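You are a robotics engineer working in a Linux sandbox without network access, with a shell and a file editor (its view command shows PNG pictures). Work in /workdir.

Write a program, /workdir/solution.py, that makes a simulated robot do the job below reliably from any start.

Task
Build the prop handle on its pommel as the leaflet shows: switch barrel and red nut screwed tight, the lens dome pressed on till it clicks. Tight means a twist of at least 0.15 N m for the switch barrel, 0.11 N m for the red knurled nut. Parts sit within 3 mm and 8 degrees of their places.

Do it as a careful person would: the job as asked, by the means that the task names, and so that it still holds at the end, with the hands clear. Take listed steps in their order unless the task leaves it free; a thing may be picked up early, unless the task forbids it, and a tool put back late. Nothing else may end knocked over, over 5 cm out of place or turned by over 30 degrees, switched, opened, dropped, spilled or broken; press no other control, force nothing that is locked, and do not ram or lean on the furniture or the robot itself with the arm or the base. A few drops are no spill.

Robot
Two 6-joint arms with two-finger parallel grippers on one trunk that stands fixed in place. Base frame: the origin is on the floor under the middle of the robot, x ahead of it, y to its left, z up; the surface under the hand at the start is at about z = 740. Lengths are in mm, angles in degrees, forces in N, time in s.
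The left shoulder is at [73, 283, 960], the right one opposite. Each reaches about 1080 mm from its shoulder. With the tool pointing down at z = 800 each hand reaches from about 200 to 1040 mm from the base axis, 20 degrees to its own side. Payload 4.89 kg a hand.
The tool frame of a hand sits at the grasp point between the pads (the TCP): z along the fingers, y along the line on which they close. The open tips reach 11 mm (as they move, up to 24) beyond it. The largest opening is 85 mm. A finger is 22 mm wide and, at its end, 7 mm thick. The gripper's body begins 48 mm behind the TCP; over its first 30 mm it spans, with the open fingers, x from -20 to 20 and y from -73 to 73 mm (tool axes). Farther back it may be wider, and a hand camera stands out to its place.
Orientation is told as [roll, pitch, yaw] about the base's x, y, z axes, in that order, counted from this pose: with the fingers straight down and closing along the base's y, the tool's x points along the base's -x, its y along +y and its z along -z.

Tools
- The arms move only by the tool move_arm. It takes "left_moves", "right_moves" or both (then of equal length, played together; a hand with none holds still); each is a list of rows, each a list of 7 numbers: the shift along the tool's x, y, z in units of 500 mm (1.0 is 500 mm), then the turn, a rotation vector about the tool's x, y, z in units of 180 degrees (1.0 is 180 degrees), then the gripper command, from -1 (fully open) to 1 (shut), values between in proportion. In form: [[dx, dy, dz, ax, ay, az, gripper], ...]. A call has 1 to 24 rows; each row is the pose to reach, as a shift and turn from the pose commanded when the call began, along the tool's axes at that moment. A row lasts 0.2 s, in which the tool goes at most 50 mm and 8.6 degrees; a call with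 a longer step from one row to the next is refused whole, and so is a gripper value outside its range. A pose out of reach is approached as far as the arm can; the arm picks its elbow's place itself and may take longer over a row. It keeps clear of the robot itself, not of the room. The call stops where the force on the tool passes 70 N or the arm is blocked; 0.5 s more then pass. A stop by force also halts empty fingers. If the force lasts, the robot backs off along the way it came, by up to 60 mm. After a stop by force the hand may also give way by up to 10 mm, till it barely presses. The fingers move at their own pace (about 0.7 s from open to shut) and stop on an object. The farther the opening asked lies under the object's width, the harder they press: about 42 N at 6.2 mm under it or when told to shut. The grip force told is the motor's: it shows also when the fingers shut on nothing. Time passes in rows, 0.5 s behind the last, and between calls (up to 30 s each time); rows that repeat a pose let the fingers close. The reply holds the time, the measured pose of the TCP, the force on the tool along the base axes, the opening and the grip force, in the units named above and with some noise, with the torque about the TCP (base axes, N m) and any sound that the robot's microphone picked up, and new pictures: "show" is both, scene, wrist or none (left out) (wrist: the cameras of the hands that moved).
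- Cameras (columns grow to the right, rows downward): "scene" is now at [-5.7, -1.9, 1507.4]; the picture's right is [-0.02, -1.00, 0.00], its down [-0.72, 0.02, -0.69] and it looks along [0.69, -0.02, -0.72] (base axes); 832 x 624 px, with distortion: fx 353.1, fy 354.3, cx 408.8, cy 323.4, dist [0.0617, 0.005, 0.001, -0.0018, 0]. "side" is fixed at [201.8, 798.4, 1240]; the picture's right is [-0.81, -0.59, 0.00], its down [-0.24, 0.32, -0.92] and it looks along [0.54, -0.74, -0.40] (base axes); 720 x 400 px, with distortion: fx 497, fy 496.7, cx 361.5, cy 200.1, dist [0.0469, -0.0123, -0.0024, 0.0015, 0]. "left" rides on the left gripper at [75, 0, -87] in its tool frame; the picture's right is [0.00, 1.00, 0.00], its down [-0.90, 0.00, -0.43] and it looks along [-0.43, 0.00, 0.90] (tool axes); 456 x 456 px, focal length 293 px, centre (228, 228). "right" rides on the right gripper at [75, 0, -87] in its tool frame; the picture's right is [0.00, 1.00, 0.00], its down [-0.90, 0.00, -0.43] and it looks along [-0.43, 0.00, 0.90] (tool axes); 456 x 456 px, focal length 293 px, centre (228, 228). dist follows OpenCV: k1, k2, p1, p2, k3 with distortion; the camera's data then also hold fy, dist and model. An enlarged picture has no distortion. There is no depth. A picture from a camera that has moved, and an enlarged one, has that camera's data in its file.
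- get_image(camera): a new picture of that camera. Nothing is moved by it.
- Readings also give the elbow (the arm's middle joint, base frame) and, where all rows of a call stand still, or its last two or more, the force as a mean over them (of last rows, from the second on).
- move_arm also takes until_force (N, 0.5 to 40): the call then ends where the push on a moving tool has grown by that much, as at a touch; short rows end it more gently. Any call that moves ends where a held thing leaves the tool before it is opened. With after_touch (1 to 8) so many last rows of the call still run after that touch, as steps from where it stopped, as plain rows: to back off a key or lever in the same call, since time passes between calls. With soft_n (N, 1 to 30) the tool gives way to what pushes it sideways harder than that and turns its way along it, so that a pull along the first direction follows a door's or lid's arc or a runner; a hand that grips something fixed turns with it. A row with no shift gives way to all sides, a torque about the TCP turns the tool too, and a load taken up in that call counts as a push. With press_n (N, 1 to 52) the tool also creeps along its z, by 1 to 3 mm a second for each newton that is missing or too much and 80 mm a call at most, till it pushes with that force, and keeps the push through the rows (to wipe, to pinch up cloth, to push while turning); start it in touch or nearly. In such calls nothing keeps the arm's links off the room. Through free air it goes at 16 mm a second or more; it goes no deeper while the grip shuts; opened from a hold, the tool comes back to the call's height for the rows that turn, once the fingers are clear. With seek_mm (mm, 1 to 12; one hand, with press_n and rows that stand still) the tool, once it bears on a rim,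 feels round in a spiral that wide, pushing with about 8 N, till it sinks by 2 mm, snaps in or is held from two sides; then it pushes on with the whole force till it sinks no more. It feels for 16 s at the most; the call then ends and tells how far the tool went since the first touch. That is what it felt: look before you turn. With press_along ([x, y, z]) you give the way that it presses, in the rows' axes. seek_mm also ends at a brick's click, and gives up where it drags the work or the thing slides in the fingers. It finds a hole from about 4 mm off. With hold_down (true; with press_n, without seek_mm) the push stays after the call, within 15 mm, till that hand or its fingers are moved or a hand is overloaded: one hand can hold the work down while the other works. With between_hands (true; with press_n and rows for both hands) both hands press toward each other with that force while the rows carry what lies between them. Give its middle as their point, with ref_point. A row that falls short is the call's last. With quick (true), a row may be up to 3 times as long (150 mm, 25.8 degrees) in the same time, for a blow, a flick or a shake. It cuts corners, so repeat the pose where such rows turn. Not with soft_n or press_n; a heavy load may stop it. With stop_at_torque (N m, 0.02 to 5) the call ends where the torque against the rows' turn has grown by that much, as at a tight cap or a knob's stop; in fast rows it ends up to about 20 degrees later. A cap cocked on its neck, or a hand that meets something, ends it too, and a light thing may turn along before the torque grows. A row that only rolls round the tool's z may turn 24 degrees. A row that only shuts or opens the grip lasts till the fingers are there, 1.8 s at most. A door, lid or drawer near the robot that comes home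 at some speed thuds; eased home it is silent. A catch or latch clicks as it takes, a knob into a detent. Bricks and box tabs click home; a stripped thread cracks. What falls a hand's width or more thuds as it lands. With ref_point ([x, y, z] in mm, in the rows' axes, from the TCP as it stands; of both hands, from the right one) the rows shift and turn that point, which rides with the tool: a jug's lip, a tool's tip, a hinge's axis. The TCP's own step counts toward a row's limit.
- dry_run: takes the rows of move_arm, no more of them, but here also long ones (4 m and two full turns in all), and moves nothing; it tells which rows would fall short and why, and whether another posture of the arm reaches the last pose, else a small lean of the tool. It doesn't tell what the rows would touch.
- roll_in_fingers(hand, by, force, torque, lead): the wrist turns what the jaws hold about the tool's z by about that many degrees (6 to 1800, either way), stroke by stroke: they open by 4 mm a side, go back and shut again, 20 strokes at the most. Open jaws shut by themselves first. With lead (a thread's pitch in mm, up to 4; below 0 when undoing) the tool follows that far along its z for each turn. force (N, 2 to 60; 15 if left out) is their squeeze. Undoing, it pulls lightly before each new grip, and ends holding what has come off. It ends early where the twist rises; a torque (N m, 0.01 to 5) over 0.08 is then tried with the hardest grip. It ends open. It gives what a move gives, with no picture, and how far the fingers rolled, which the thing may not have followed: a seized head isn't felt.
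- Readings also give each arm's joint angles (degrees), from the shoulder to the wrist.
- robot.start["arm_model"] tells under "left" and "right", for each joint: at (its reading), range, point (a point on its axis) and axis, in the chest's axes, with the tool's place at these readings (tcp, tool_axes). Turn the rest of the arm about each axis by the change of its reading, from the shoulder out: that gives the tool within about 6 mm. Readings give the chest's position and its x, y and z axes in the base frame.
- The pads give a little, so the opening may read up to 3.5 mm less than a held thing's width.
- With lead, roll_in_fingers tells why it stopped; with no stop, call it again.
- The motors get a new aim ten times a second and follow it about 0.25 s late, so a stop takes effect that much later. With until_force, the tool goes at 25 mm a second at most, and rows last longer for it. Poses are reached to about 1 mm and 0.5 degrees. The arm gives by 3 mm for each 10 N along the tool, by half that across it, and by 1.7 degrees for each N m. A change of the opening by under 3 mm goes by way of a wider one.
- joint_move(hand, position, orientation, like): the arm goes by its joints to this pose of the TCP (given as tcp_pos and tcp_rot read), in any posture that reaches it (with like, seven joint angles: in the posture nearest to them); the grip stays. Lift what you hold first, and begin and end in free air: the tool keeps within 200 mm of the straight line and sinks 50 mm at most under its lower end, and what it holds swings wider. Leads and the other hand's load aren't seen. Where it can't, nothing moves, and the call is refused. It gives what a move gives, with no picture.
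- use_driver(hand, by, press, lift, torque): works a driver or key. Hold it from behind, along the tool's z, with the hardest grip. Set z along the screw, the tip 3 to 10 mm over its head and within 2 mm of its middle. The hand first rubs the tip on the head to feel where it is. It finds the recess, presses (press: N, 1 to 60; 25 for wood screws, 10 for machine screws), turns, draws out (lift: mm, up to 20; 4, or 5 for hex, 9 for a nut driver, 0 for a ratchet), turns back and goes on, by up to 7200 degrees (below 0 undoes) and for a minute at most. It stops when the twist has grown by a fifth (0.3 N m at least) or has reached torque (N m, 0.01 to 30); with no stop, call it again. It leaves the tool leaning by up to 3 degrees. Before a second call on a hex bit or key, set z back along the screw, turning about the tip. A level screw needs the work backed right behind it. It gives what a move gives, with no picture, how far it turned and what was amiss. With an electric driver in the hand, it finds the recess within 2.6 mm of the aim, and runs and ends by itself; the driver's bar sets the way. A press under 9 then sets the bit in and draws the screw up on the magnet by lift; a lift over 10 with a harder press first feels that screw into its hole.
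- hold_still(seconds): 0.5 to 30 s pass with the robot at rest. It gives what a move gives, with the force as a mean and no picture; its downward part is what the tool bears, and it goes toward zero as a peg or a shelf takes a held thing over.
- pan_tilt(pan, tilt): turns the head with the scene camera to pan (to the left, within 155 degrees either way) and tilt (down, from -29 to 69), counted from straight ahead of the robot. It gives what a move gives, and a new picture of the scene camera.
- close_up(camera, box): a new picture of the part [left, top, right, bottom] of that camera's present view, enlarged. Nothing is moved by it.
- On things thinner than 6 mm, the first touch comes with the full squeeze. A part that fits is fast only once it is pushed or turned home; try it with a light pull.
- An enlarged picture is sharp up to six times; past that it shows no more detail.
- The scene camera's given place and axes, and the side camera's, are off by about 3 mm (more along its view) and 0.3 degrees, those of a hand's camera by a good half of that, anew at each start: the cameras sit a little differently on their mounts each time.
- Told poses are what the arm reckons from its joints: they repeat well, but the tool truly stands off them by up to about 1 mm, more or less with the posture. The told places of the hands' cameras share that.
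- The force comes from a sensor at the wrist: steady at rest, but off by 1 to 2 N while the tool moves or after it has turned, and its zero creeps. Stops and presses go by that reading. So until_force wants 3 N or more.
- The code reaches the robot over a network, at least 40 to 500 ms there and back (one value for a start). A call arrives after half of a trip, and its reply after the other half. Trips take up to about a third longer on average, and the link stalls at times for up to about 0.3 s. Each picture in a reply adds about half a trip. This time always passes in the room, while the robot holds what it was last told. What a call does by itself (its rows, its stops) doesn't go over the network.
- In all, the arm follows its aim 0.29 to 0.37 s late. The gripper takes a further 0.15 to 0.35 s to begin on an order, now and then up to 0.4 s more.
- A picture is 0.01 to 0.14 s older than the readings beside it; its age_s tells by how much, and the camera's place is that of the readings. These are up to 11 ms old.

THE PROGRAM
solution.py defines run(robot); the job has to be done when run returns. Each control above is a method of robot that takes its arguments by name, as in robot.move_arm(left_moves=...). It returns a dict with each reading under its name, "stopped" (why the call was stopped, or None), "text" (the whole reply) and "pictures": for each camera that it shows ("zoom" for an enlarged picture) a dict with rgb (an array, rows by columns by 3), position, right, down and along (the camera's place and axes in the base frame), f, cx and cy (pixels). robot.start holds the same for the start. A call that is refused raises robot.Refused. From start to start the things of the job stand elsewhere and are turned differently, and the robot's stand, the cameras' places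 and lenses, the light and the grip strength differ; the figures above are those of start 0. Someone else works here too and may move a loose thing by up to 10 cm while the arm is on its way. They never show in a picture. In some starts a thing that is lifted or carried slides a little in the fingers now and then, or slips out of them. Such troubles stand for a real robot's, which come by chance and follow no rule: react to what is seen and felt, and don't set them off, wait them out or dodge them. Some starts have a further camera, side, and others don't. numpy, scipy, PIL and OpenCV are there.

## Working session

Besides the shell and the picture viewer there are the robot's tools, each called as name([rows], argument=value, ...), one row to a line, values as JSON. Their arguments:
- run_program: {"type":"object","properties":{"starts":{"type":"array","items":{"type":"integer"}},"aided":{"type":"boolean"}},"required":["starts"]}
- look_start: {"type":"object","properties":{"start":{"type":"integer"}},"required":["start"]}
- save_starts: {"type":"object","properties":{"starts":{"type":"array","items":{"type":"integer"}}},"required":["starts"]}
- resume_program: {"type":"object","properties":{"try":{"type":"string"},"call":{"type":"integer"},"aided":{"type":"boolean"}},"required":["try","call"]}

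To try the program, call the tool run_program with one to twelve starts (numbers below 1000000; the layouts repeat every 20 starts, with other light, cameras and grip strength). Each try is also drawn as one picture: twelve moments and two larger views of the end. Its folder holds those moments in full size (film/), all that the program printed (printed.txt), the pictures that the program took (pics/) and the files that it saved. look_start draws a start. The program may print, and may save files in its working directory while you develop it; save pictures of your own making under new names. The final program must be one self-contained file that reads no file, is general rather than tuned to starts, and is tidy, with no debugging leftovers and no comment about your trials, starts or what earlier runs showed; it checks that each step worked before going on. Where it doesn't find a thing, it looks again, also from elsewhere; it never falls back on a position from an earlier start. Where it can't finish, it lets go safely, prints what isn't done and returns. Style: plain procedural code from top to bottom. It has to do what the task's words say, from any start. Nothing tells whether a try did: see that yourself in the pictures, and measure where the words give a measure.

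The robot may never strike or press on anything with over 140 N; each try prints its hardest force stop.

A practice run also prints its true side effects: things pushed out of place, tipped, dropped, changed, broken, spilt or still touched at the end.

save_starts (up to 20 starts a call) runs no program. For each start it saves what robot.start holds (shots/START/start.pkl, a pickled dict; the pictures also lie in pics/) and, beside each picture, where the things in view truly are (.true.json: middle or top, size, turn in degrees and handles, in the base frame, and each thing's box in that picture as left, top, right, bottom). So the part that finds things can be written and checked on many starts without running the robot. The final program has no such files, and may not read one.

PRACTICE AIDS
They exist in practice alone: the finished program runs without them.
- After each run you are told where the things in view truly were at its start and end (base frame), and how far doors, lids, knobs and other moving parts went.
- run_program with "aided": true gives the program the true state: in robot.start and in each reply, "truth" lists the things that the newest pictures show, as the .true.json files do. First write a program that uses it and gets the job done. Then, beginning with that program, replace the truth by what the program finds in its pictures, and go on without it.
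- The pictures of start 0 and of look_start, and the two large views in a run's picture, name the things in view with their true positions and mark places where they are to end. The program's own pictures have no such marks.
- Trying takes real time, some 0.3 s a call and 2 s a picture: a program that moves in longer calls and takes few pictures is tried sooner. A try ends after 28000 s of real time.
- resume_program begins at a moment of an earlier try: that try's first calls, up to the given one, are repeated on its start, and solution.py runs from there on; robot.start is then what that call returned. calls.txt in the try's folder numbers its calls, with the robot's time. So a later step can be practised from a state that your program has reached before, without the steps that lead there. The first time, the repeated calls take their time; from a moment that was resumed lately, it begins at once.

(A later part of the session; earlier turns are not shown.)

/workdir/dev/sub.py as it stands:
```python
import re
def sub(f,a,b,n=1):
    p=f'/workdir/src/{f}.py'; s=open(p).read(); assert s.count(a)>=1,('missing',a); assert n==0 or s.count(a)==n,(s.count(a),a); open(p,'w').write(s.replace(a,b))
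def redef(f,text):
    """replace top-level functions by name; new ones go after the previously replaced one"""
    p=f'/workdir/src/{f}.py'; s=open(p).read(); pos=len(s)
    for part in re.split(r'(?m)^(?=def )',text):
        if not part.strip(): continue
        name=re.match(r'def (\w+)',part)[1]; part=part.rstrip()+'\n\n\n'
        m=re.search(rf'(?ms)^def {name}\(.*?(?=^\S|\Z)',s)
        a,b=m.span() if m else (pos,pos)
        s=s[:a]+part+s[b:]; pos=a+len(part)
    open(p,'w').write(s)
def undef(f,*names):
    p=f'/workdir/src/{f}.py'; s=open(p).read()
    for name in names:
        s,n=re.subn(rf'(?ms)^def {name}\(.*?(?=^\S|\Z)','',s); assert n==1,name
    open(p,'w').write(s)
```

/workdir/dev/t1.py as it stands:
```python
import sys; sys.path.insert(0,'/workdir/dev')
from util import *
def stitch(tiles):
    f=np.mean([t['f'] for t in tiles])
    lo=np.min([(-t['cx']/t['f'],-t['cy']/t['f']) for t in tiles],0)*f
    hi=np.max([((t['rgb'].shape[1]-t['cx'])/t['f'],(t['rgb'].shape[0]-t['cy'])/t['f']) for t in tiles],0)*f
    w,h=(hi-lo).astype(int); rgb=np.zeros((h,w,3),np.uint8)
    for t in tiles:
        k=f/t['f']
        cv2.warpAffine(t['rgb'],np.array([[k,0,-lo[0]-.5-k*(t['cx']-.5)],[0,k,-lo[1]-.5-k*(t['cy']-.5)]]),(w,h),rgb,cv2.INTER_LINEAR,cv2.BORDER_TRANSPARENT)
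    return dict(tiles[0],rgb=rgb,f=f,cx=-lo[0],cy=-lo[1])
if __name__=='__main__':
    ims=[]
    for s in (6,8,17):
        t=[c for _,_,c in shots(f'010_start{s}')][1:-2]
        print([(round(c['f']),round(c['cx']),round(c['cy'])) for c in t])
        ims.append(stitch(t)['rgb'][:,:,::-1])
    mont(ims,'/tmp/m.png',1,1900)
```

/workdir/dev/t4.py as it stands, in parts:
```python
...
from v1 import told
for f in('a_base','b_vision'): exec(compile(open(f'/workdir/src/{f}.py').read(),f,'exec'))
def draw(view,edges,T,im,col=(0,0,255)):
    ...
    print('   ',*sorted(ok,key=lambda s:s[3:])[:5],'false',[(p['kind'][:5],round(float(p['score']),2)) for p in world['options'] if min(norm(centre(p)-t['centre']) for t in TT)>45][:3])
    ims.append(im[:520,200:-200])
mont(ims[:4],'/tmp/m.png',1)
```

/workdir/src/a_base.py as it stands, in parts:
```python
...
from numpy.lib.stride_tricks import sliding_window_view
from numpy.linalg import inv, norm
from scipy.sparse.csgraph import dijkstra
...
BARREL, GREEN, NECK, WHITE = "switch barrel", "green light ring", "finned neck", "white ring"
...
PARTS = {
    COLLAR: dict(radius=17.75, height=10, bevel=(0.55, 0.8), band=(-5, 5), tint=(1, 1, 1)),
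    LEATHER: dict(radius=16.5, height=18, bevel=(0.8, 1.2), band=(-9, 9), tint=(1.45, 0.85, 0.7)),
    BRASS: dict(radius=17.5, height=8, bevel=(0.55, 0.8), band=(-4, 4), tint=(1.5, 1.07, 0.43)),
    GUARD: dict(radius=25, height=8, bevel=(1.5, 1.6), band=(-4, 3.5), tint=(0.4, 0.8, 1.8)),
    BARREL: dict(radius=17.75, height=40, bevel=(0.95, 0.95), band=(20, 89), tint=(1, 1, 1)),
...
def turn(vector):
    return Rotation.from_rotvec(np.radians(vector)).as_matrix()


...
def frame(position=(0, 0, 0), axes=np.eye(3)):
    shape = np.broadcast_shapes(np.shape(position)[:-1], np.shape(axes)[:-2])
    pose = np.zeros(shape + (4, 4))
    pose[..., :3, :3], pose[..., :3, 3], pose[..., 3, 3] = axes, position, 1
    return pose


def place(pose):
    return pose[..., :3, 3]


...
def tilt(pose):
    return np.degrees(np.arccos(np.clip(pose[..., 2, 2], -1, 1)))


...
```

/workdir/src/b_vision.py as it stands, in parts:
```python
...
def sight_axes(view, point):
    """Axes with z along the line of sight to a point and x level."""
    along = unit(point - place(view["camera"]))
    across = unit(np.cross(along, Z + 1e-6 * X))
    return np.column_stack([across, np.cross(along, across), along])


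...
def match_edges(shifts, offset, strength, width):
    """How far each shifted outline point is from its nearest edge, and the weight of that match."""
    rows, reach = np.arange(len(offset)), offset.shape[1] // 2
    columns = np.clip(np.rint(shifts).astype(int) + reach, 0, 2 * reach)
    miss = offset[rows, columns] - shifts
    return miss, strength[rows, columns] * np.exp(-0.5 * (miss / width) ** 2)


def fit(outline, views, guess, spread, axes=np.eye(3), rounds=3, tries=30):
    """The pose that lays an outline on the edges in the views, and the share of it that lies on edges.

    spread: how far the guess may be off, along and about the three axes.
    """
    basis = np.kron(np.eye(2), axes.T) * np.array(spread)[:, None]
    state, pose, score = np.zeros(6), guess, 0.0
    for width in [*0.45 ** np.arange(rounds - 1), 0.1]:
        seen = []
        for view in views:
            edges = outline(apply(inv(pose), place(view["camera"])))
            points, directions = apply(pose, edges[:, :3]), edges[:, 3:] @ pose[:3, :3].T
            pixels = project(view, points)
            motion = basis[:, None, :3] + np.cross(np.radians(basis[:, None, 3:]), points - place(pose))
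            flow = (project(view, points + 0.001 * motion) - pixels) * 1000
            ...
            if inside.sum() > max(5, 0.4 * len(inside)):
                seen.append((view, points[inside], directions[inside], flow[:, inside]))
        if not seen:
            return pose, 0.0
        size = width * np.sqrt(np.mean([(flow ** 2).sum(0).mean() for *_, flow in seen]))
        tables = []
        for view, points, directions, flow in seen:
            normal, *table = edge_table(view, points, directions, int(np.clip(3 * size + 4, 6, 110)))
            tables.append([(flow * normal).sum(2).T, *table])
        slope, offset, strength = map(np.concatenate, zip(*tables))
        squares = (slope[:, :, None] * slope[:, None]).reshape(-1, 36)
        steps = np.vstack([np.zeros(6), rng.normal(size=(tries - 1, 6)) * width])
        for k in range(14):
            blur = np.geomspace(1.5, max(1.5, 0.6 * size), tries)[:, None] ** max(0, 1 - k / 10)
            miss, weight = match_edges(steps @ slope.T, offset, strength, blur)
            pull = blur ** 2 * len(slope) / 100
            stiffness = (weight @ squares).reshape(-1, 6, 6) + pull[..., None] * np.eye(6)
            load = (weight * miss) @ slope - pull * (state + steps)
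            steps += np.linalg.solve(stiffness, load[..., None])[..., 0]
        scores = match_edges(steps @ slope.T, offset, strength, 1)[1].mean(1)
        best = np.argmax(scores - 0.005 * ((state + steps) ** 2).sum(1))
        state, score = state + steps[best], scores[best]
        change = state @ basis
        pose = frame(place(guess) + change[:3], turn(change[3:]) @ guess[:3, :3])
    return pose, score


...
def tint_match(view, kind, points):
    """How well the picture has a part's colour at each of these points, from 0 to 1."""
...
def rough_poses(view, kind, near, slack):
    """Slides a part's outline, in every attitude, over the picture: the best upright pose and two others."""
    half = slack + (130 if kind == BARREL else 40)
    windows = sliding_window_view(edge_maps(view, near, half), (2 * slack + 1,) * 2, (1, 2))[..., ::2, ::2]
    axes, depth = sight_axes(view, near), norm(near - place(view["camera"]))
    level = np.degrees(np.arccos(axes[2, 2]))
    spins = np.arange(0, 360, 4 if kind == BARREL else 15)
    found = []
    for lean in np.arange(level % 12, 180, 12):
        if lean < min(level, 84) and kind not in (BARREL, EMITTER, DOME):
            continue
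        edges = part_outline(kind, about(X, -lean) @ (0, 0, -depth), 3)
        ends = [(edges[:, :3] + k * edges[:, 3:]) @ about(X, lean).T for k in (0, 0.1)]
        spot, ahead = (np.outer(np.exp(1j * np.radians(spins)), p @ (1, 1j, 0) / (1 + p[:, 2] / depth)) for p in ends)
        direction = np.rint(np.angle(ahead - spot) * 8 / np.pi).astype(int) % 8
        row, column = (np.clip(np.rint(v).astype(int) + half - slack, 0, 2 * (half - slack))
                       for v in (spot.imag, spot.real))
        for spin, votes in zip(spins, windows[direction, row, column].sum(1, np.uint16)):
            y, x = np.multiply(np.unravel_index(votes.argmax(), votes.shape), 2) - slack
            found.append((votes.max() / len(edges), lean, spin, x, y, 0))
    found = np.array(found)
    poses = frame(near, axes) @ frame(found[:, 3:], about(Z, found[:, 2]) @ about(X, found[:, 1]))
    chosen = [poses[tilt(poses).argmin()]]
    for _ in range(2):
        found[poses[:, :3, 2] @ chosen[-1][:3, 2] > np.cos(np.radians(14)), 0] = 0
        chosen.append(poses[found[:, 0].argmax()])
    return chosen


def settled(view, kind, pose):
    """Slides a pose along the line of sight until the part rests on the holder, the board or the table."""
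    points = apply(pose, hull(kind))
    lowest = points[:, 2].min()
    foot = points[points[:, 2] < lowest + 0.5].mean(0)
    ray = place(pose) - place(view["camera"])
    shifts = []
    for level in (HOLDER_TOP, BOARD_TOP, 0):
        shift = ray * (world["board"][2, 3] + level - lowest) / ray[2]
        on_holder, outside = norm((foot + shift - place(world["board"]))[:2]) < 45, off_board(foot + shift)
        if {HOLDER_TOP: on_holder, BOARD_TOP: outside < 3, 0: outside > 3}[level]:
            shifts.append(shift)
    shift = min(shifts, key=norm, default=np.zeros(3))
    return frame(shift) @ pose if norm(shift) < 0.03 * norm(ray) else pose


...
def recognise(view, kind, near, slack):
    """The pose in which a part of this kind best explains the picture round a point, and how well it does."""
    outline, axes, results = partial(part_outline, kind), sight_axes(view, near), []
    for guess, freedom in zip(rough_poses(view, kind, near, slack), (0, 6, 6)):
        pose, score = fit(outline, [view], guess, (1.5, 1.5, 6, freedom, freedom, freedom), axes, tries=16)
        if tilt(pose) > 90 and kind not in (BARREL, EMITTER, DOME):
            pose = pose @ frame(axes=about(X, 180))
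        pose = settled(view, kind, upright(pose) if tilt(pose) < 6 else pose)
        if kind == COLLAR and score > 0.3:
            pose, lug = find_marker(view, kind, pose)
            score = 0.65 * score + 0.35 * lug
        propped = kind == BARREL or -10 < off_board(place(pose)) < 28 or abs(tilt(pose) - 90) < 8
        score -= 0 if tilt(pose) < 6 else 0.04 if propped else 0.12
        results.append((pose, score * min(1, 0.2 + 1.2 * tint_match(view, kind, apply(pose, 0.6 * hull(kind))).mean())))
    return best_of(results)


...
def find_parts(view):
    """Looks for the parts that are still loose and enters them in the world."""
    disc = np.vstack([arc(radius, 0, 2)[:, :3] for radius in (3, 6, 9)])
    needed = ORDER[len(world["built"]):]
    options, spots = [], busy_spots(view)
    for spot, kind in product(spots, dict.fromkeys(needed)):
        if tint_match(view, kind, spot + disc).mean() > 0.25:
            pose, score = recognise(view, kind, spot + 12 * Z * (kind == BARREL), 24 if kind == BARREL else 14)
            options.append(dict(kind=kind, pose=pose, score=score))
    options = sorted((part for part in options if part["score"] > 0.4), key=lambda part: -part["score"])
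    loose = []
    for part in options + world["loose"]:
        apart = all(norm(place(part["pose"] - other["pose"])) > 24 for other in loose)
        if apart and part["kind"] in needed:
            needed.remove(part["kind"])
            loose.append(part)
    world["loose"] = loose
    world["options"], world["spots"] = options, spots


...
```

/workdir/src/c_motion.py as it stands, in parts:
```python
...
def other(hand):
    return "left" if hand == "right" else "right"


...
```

View /tmp/m.png

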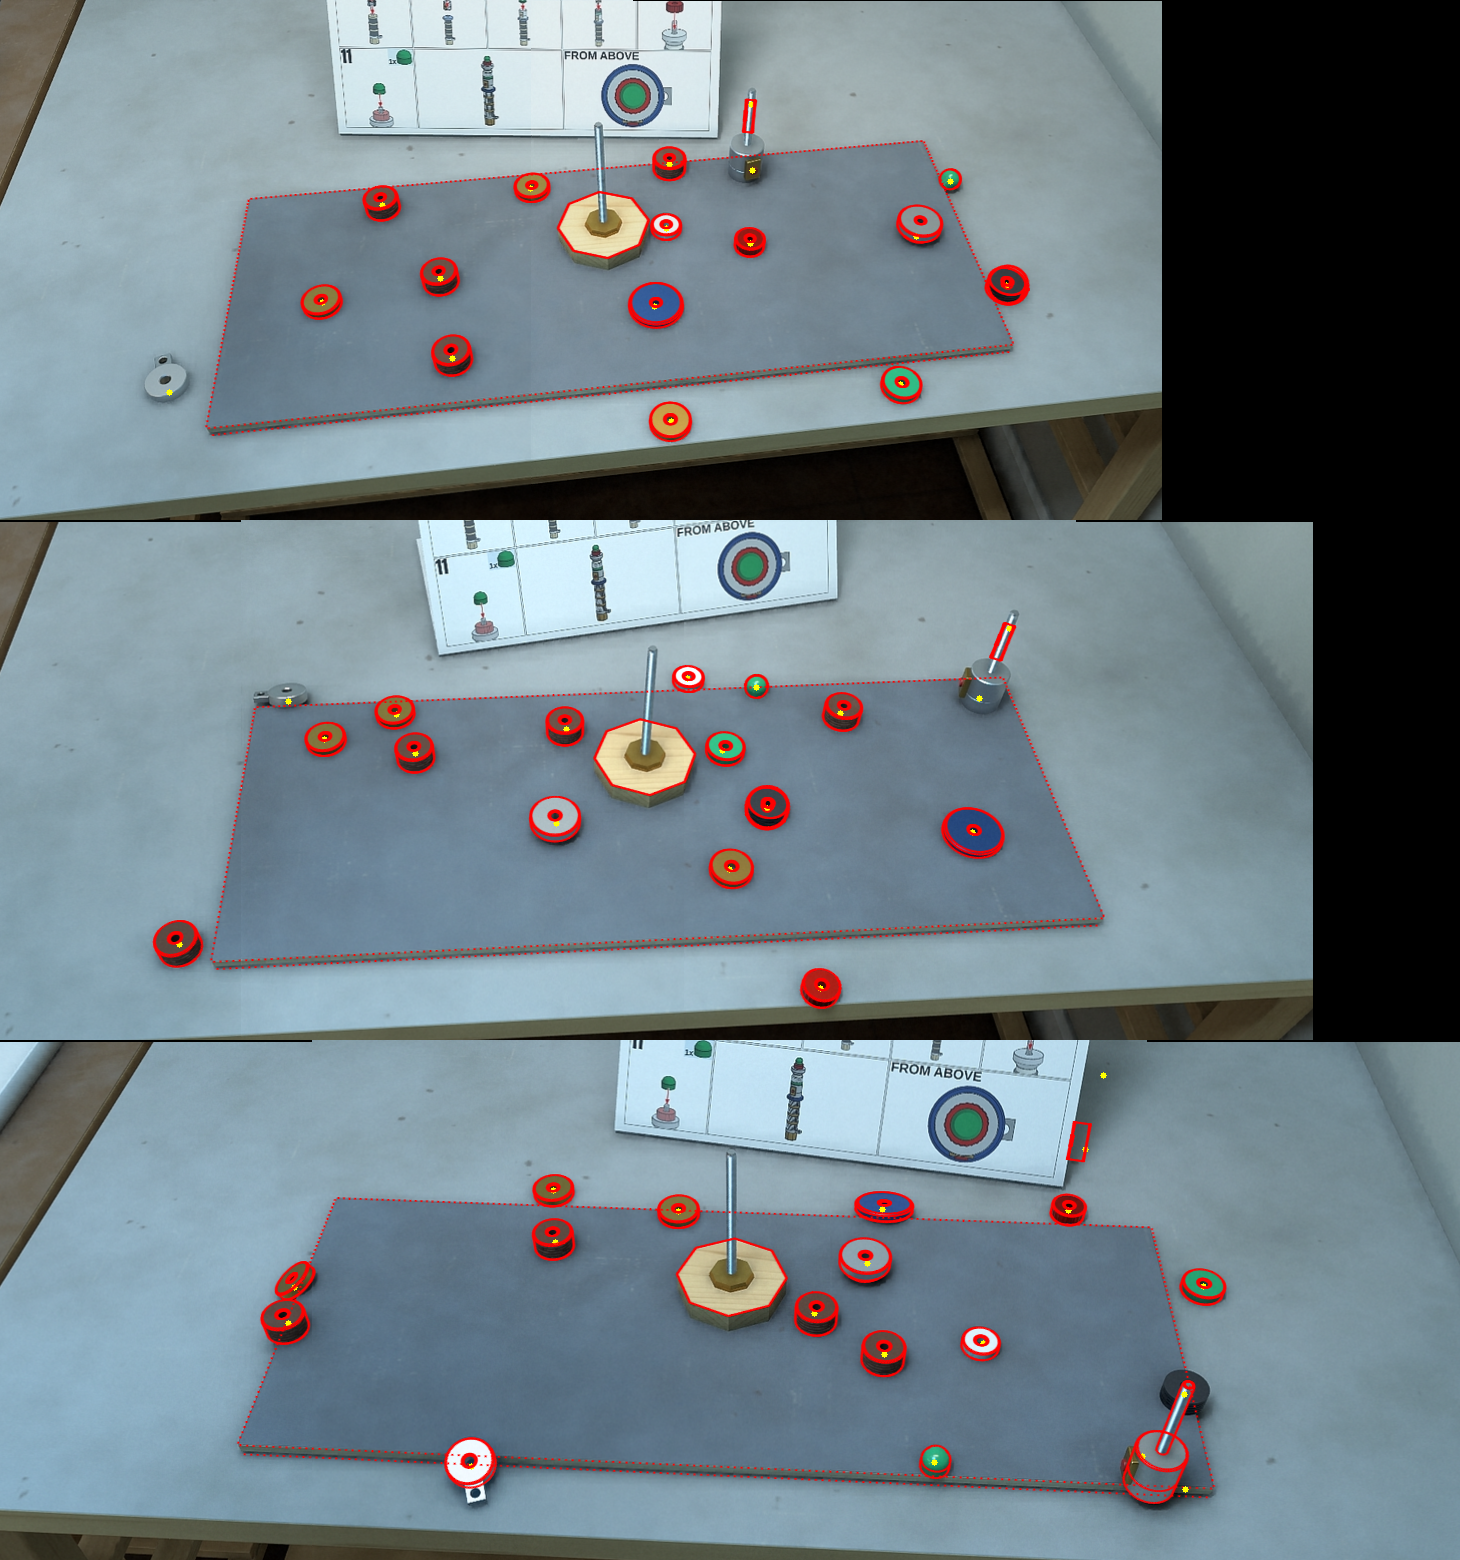

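```bash
cd /workdir/dev && python - <<'E'
from sub import *
sub('b_vision','''            tables.append([(flow * normal).sum(2).T, *table])
        slope, offset, strength = map(np.concatenate, zip(*tables))''','''            tables.append([normal, (flow * normal).sum(2).T, *table])
        normal, slope, offset, strength = map(np.concatenate, zip(*tables))''')
sub('b_vision','''        scores = match_edges(steps @ slope.T, offset, strength, 1)[1].mean(1)
        best = np.argmax(scores - 0.005 * ((state + steps) ** 2).sum(1))
        state, score = state + steps[best], scores[best]
        change = state @ basis
        pose = frame(place(guess) + change[:3], turn(change[3:]) @ guess[:3, :3])
    return pose, score''','''        weight = match_edges(steps @ slope.T, offset, strength, 1)[1]
        best = np.argmax(weight.mean(1) - 0.005 * ((state + steps) ** 2).sum(1))
        state = state + steps[best]
        change = state @ basis
        pose = frame(place(guess) + change[:3], turn(change[3:]) @ guess[:3, :3])
    return pose, np.sqrt(abs(det(normal.T * weight[best] @ normal)) / (det(normal.T @ normal) + 1))''')
sub('b_vision','state, pose, score = np.zeros(6), guess, 0.0','state, pose = np.zeros(6), guess')
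sub('a_base','from numpy.linalg import inv, norm','from numpy.linalg import det, inv, norm')
sub('b_vision','if tint_match(view, kind, spot + disc).mean() > 0.25:','if kind == BARREL or tint_match(view, kind, spot + disc).mean() > 0.25:')
E
(python t4.py 0 2 4 6 7 > /tmp/a.txt &  python t4.py 8 9 12 17 19 > /tmp/b.txt; wait); cat /tmp/a.txt /tmp/b.txt
```

```text
start 0 spots 18 n 16 12.4s
   OK  belt collar [596.0, 353.0, 752.0] 21 [('belt ', 0.81, [10.0, 1.0, -1.0], 20), ('finne', 0.63, [8.0, -1.0, 1.0], 22), ('switc', 0.42, [17.0, 4.0, -9.0], 136)]
    swi0.49 gre0.52 whi0.72 fla0.72 gre0.72 false [('switc', 0.43)]
start 2 spots 17 n 16 8.4s
   OK  belt collar [571.0, 354.0, 745.0] 0 [('belt ', 0.74, [-5.0, -1.0, 0.0], 0), ('finne', 0.67, [-8.0, -3.0, 2.0], 0), ('flare', 0.42, [-13.0, -8.0, 7.0], 14)]
   OK  green lens dome [724.0, -424.0, 753.0] 36 [('lens ', 0.78, [-4.0, 3.0, 0.0], 48)]
    swi0.64 bel0.74 whi0.75 fin0.78 gre0.78 false [('switc', 0.59), ('switc', 0.58), ('belt ', 0.48)]
start 4 spots 16 n 16 8.4s
   OK  leather grip ring [805.0, 84.0, 749.0] 0 [('leath', 0.62, [-2.0, -0.0, 0.0], 0), ('brass', 0.59, [9.0, 1.0, -5.0], 0)]
   OK  leather grip ring [498.0, -20.0, 756.0] 29 [('leath', 0.71, [2.0, 0.0, 0.0], 34), ('brass', 0.66, [6.0, 0.0, -8.0], 14)]
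   MISS switch barrel [859.0, -258.0, 772.0] 73 [('switc', 0.55, [-2.0, -1.0, -0.0], 75)]
    lea0.62 red0.63 lea0.71 gre0.72 gre0.72 false [('switc', 0.65), ('switc', 0.61)]
start 6 spots 16 n 16 12.8s
   OK  green lens dome [462.0, 123.0, 759.0] 0 [('lens ', 0.76, [-1.0, -0.0, -0.0], 35)]
    fin0.59 swi0.62 gre0.67 bra0.68 blu0.68 false [('switc', 0.57), ('finne', 0.41)]
start 7 spots 16 n 16 11.6s
   OK  belt collar [557.0, 271.0, 756.0] 0 [('belt ', 0.79, [7.0, 6.0, 0.0], 0), ('finne', 0.65, [3.0, 5.0, 2.0], 0)]
   OK  finned neck [819.0, -276.0, 758.0] 0 [('finne', 0.81, [-4.0, 0.0, 0.0], 0), ('belt ', 0.53, [0.0, -1.0, -2.0], 0)]
   OK  white ring [632.0, -353.0, 744.0] 0 [('white', 0.69, [-4.0, 2.0, 0.0], 0)]
   OK  flared emitter [848.0, 81.0, 755.0] 38 [('belt ', 0.61, [-9.0, -7.0, -0.0], 40), ('flare', 0.46, [-8.0, -4.0, 5.0], 139), ('finne', 0.45, [-7.0, -7.0, 1.0], 42)]
   MISS green lens dome [862.0, -74.0, 748.0] 0 []
    fla0.46 swi0.56 whi0.69 gre0.70 lea0.74 false [('switc', 0.52)]
start 8 spots 17 n 15 9.9s
   MISS belt collar [920.0, 298.0, 745.0] 0 [('belt ', 0.56, [2.0, 4.0, 0.0], 0)]
   MISS switch barrel [899.0, 34.0, 782.0] 59 [('switc', 0.45, [-2.0, 2.0, 1.0], 60)]
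    bra0.47 blu0.62 lea0.69 lea0.71 fla0.72 false []
start 9 spots 17 n 16 9.1s
   OK  belt collar [751.0, 236.0, 751.0] 21 [('belt ', 0.57, [-12.0, -12.0, 5.0], 44)]
   MISS switch barrel [706.0, -428.0, 806.0] 0 [('switc', 0.68, [-3.0, -1.0, 0.0], 0)]
   OK  green lens dome [732.0, -219.0, 759.0] 0 [('lens ', 0.73, [-10.0, 2.0, 5.0], 52)]
    bel0.57 whi0.73 gre0.73 blu0.77 lea0.80 false [('switc', 0.7)]
start 12 spots 19 n 16 10.4s
   OK  belt collar [543.0, 227.0, 751.0] 19 [('belt ', 0.81, [9.0, 4.0, -1.0], 18), ('leath', 0.57, [7.0, 3.0, 6.0], 40), ('finne', 0.52, [7.0, 4.0, 2.0], 21)]
    blu0.57 bra0.59 swi0.60 fin0.65 red0.68 false [('switc', 0.62)]
start 17 spots 17 n 16 10.6s
   MISS switch barrel [523.0, -111.0, 795.0] 0 [('switc', 0.52, [0.0, 2.0, 0.0], 0)]
    lea0.54 fla0.63 red0.63 lea0.65 blu0.69 false [('switc', 0.58)]
start 19 spots 16 n 16 8.5s
   OK  belt collar [789.0, 244.0, 756.0] 0 [('belt ', 0.66, [-5.0, -5.0, 0.0], 0), ('finne', 0.61, [-10.0, -6.0, 2.0], 0)]
   MISS switch barrel [436.0, -264.0, 757.0] 90 [('switc', 0.55, [-0.0, 2.0, 1.0], 89)]
    bel0.66 fin0.69 lea0.70 gre0.70 red0.77 false [('switc', 0.64), ('switc', 0.58)]
```

```bash
cd /workdir/dev && sed -i 's/for p in world\[.loose.\]: draw/for p in world["loose"]+[q for q in world["options"] if q["kind"]==BARREL][:2]: draw/' t4.py && python t4.py 4 9 8 7 >/dev/null
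```

```text
(no output)
```

View /tmp/m.png

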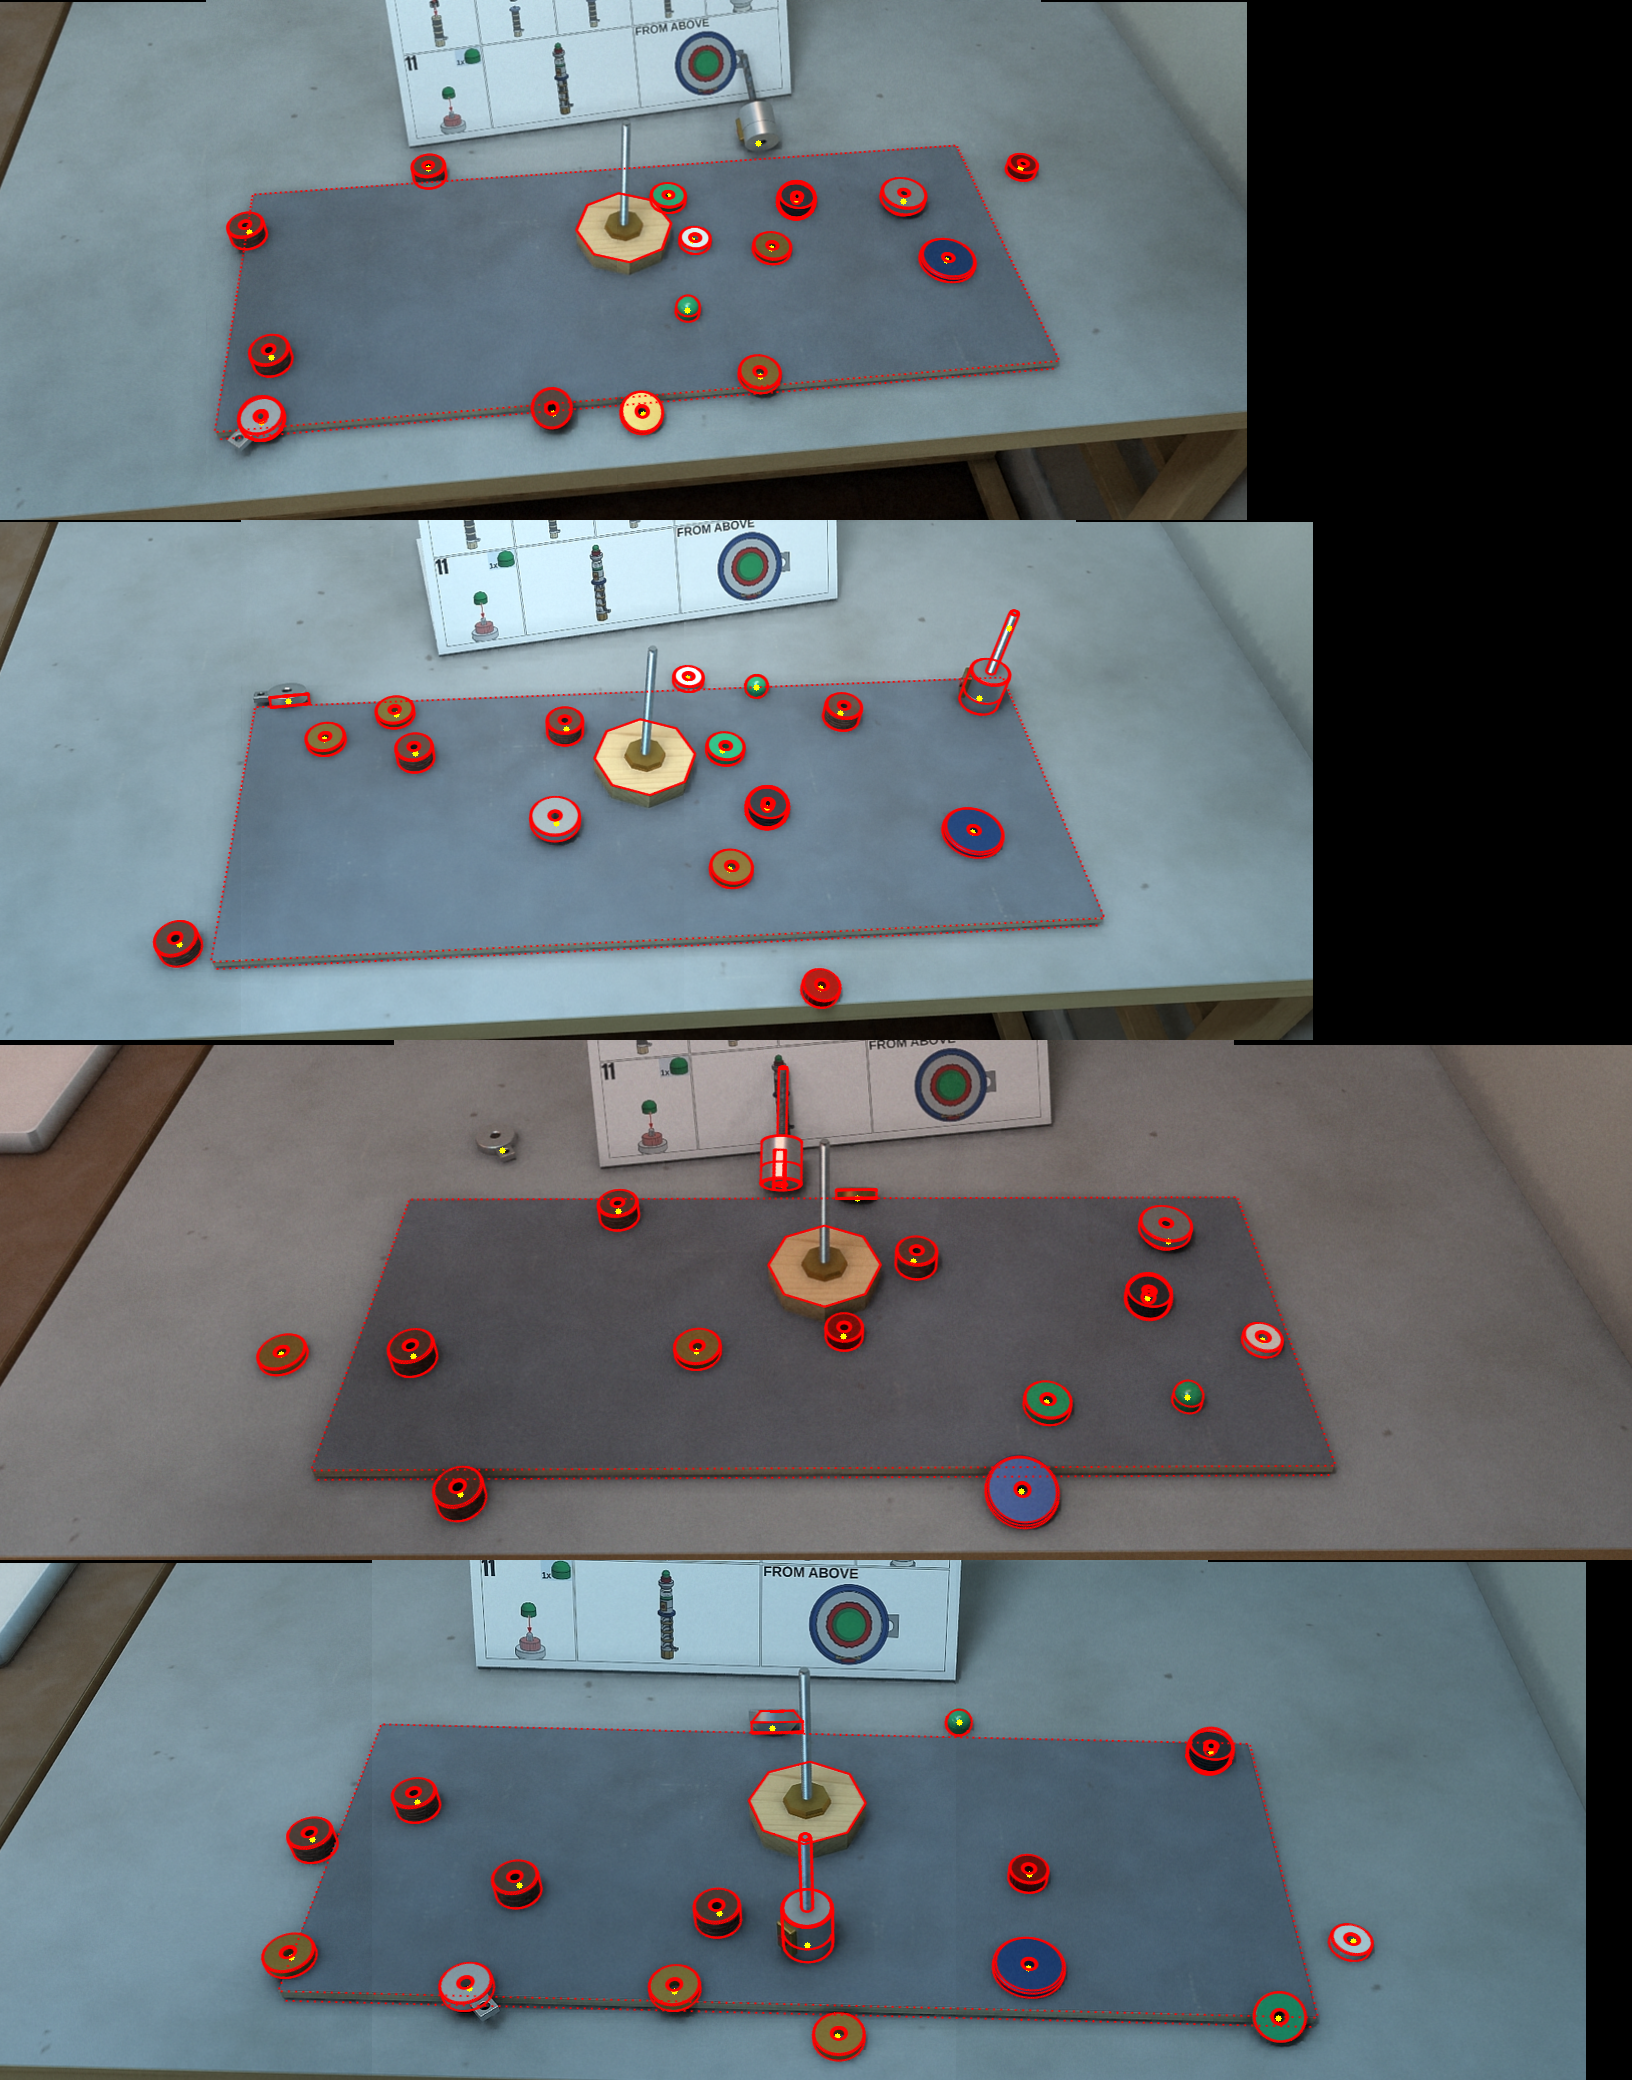

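```bash
cd /workdir/dev && sed -i 's/ims.append(im\[:520,200:-200\])/ims.append(im[::1,::1])/' t4.py && python t4.py 4 19 12 >/dev/null
```

```text
(no output)
```

View /tmp/m.png

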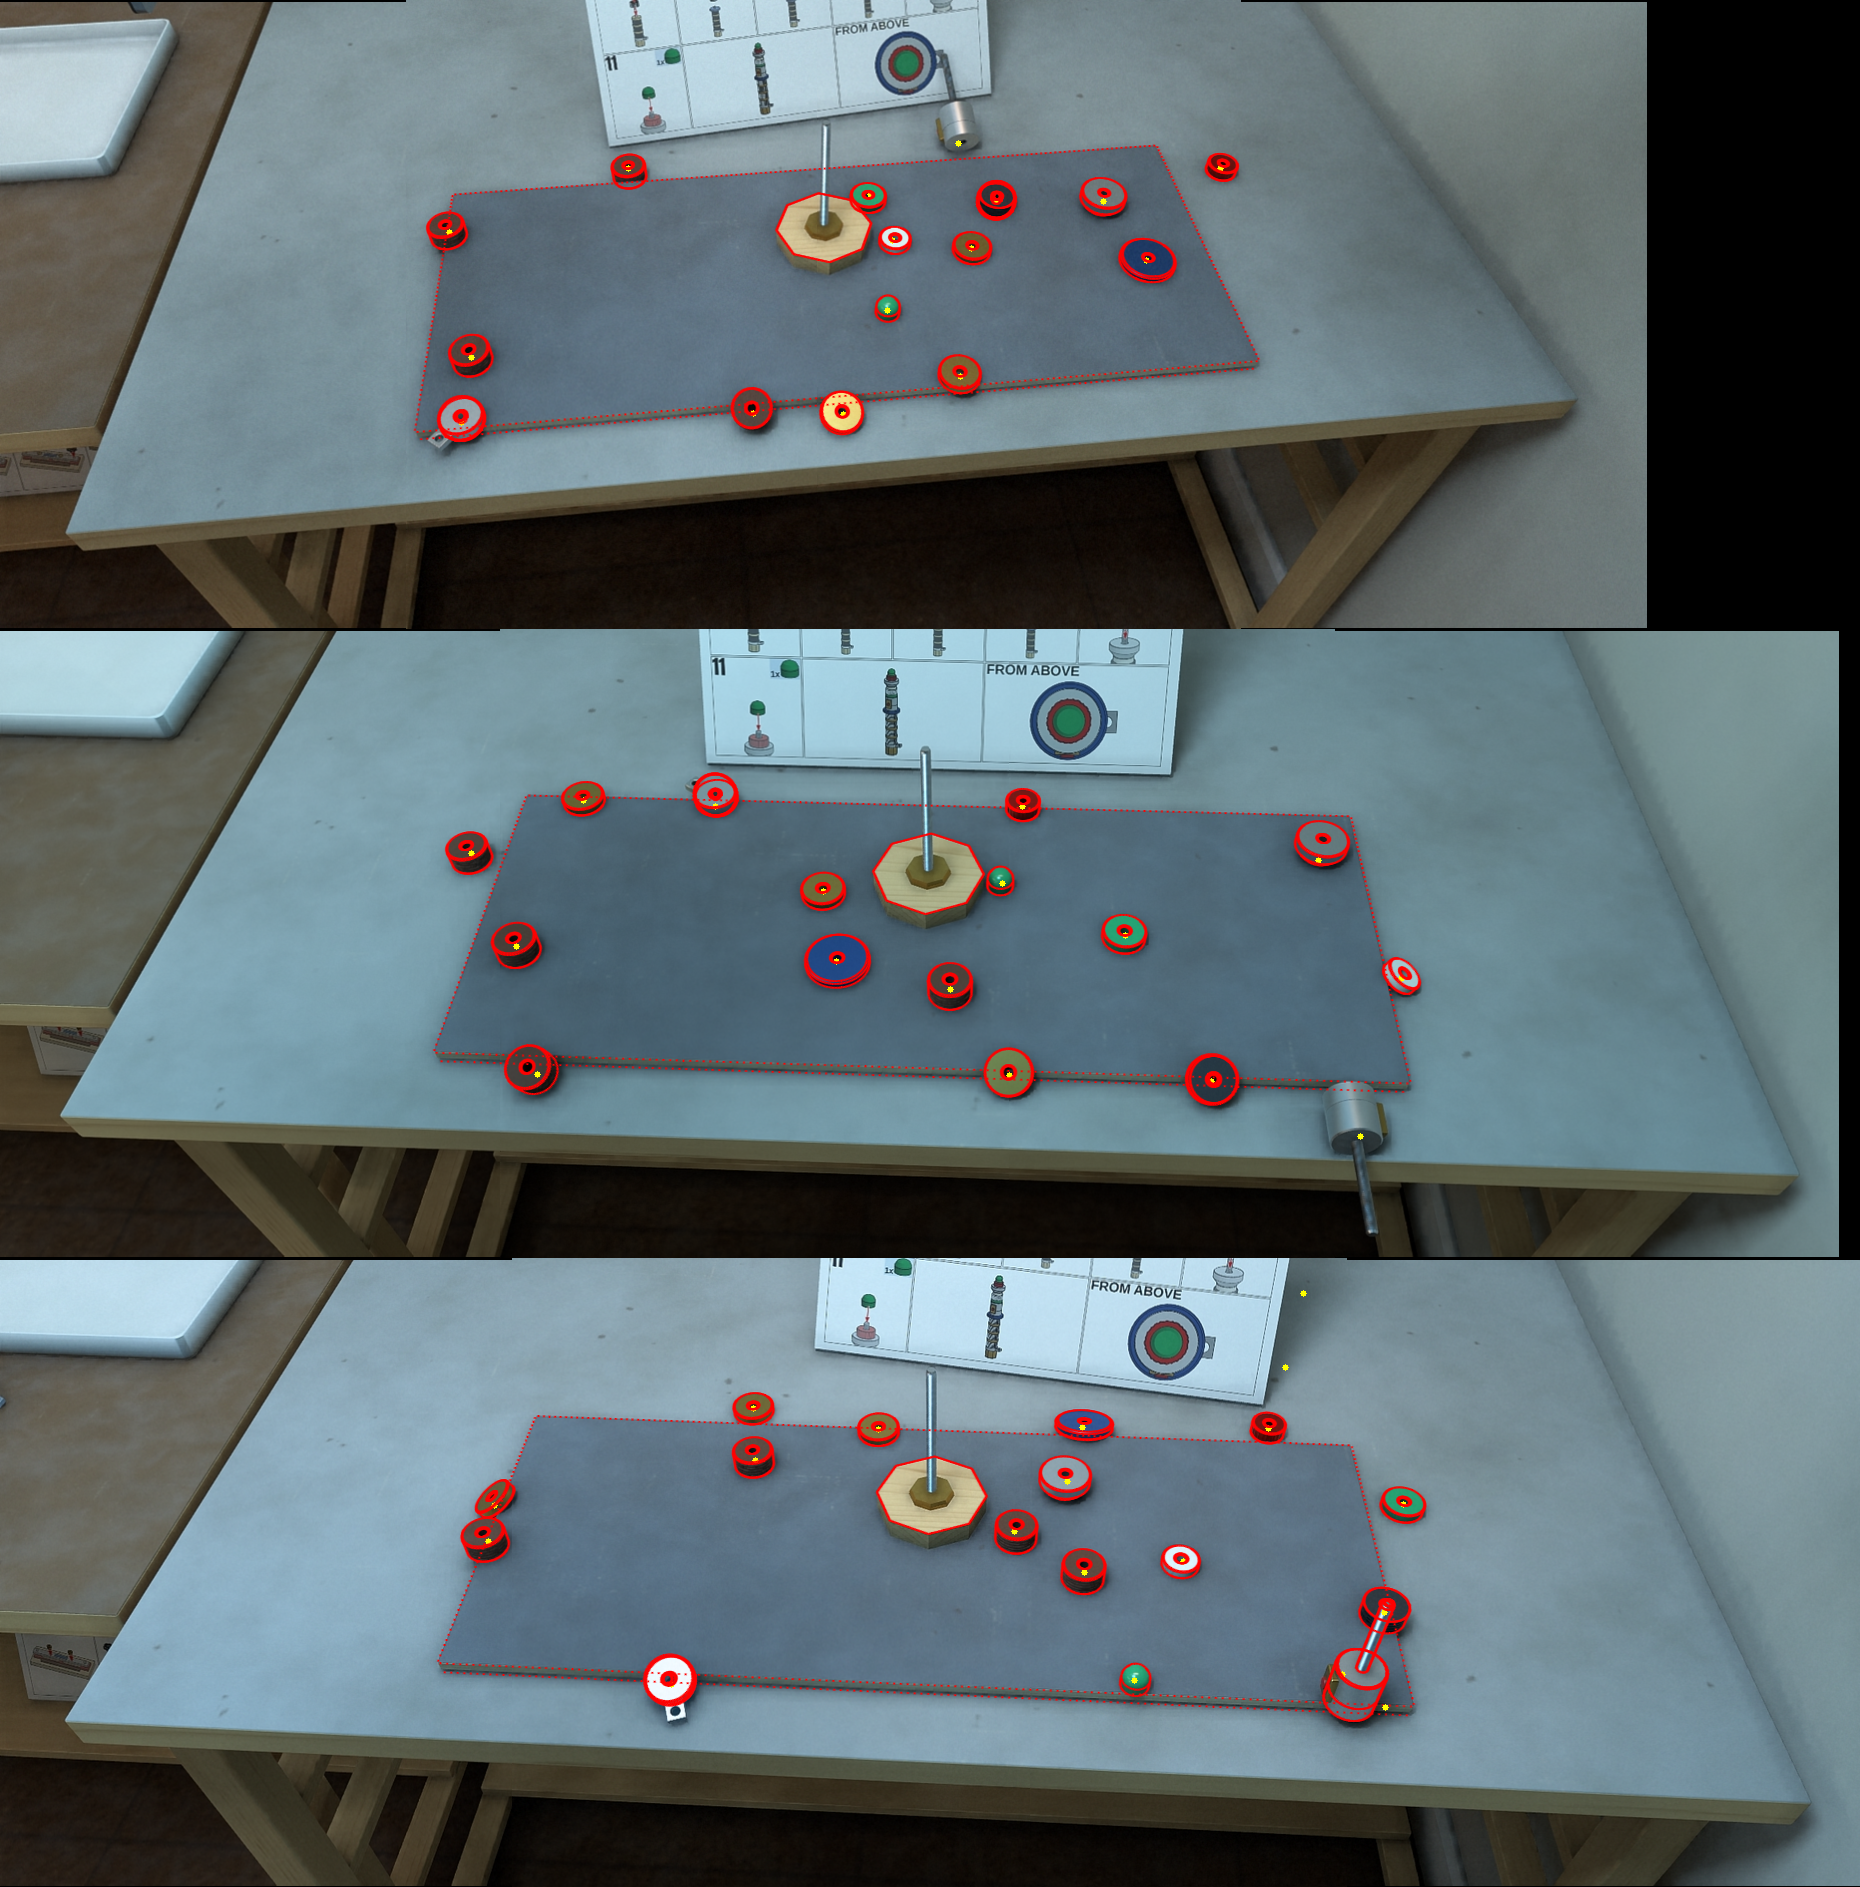

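```bash
cd /workdir/dev && python - <<'E'
from sub import *
sub('b_vision','''    chosen = [poses[tilt(poses).argmin()]]
''','''    chosen = [poses[tilt(poses).argmin()]]
    found[(tilt(poses) > 112) & (kind == BARREL), 0] = 0
''')
sub('b_vision','norm(shift) < 0.03 * norm(ray)','norm(shift) < 0.06 * norm(ray) - 4')
sub('b_vision','''        score -= 0 if tilt(pose) < 6 else 0.04 if propped else 0.12
''','''        score -= 0 if tilt(pose) < 6 else 0.04 if propped else 0.12
        if PARTS[kind]["height"] < 15:
            score *= min(1, 0.75 + abs(pose[:3, 2] @ axes[:, 2]))
''')
sub('b_vision','part["score"] > 0.4)','part["score"] > 0.3)')
sub('b_vision','''        apart = all(norm(place(part["pose"] - other["pose"])) > 24 for other in loose)
''','''        across = sight_axes(view, place(part["pose"]))[:, :2]
        apart = all(norm(place(part["pose"] - other["pose"]) @ across) > 18 for other in loose)
''')
E
sed -i 's/+\[q for q in world\["options"\] if q\["kind"\]==BARREL\]\[:2\]//' t4.py
(python t4.py 0 2 4 6 7 > /tmp/a.txt &  python t4.py 8 9 12 17 19 > /tmp/b.txt; wait); cat /tmp/a.txt /tmp/b.txt
```

```text
start 0 spots 18 n 16 12.7s
   OK  belt collar [596.0, 353.0, 752.0] 21 [('belt ', 0.81, [10.0, 1.0, -1.0], 20), ('finne', 0.63, [8.0, -1.0, 1.0], 22), ('flare', 0.36, [3.0, 2.0, 3.0], 30)]
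   OK  green light ring [892.0, -94.0, 754.0] 37 [('green', 0.4, [-3.0, 0.0, 0.0], 41), ('lens ', 0.38, [-13.0, -5.0, 6.0], 150)]
    gre0.40 swi0.49 whi0.72 fla0.72 gre0.72 false [('switc', 0.68), ('switc', 0.44), ('switc', 0.43)]
start 2 spots 17 n 16 10.3s
   OK  belt collar [571.0, 354.0, 745.0] 0 [('belt ', 0.74, [-5.0, -1.0, 0.0], 0), ('finne', 0.67, [-8.0, -3.0, 2.0], 0), ('flare', 0.42, [-13.0, -8.0, 7.0], 14)]
   OK  green lens dome [724.0, -424.0, 753.0] 36 [('lens ', 0.78, [-4.0, 3.0, 0.0], 48)]
    swi0.64 bel0.74 whi0.75 fin0.78 gre0.78 false [('switc', 0.61), ('switc', 0.58), ('brass', 0.37)]
start 4 spots 16 n 16 10.0s
   OK  leather grip ring [805.0, 84.0, 749.0] 0 [('leath', 0.62, [-2.0, -0.0, 0.0], 0), ('brass', 0.59, [9.0, 1.0, -5.0], 0)]
   OK  leather grip ring [498.0, -20.0, 756.0] 29 [('leath', 0.71, [2.0, 0.0, 0.0], 34), ('brass', 0.66, [6.0, 0.0, -8.0], 14)]
    swi0.55 lea0.62 red0.63 lea0.71 gre0.72 false [('switc', 0.65), ('switc', 0.59), ('switc', 0.36)]
start 6 spots 16 n 16 13.1s
   OK  green lens dome [462.0, 123.0, 759.0] 0 [('lens ', 0.76, [-1.0, -0.0, -0.0], 35)]
    fin0.59 gre0.67 bra0.68 blu0.68 swi0.68 false [('switc', 0.57), ('finne', 0.41), ('belt ', 0.4)]
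start 7 spots 16 n 16 10.9s
   OK  belt collar [557.0, 271.0, 756.0] 0 [('belt ', 0.79, [7.0, 6.0, 0.0], 0), ('finne', 0.65, [3.0, 5.0, 2.0], 0), ('flare', 0.38, [-4.0, 3.0, 7.0], 14)]
   OK  finned neck [819.0, -276.0, 758.0] 0 [('finne', 0.81, [-4.0, 0.0, 0.0], 0), ('belt ', 0.53, [0.0, -1.0, -2.0], 0), ('flare', 0.34, [-8.0, 2.0, 2.0], 0)]
   OK  white ring [632.0, -353.0, 744.0] 0 [('white', 0.69, [-4.0, 2.0, 0.0], 0), ('finne', 0.33, [-12.0, 6.0, 3.0], 0), ('flare', 0.32, [-8.0, 4.0, 17.0], 93)]
   OK  flared emitter [848.0, 81.0, 755.0] 38 [('belt ', 0.47, [-9.0, -7.0, -0.0], 40), ('flare', 0.46, [-8.0, -4.0, 5.0], 139), ('finne', 0.34, [-7.0, -7.0, 1.0], 42)]
   MISS green lens dome [862.0, -74.0, 748.0] 0 []
    fla0.46 swi0.56 whi0.69 gre0.70 lea0.74 false [('switc', 0.52), ('switc', 0.36)]
start 8 spots 17 n 16 13.0s
    bra0.36 swi0.45 bel0.56 blu0.62 lea0.69 false [('switc', 0.51), ('flare', 0.33), ('switc', 0.32)]
start 9 spots 17 n 16 9.6s
   OK  belt collar [751.0, 236.0, 751.0] 21 [('belt ', 0.43, [-12.0, -12.0, 5.0], 44), ('white', 0.34, [11.0, -5.0, -7.0], 0), ('flare', 0.33, [-6.0, -8.0, 9.0], 143)]
   OK  green lens dome [732.0, -219.0, 759.0] 0 [('lens ', 0.73, [-10.0, 2.0, 5.0], 52)]
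    bel0.43 swi0.68 whi0.73 gre0.73 blu0.77 false [('switc', 0.7), ('flare', 0.37), ('finne', 0.34)]
start 12 spots 19 n 16 14.2s
   OK  belt collar [543.0, 227.0, 751.0] 19 [('belt ', 0.81, [9.0, 4.0, -1.0], 18), ('leath', 0.57, [7.0, 3.0, 6.0], 40), ('finne', 0.52, [7.0, 4.0, 2.0], 21)]
    blu0.57 bra0.59 swi0.60 fin0.65 red0.68 false [('switc', 0.62), ('switc', 0.45), ('switc', 0.36)]
start 17 spots 17 n 16 12.2s
    swi0.52 lea0.54 fla0.63 red0.63 lea0.65 false [('switc', 0.59), ('finne', 0.37)]
start 19 spots 16 n 16 11.2s
   OK  belt collar [789.0, 244.0, 756.0] 0 [('belt ', 0.66, [-5.0, -5.0, 0.0], 0), ('finne', 0.61, [-10.0, -6.0, 2.0], 0), ('flare', 0.31, [-11.0, -7.0, 4.0], 0)]
    swi0.55 bel0.66 fin0.69 lea0.70 gre0.70 false [('switc', 0.64), ('switc', 0.58), ('switc', 0.35)]
```

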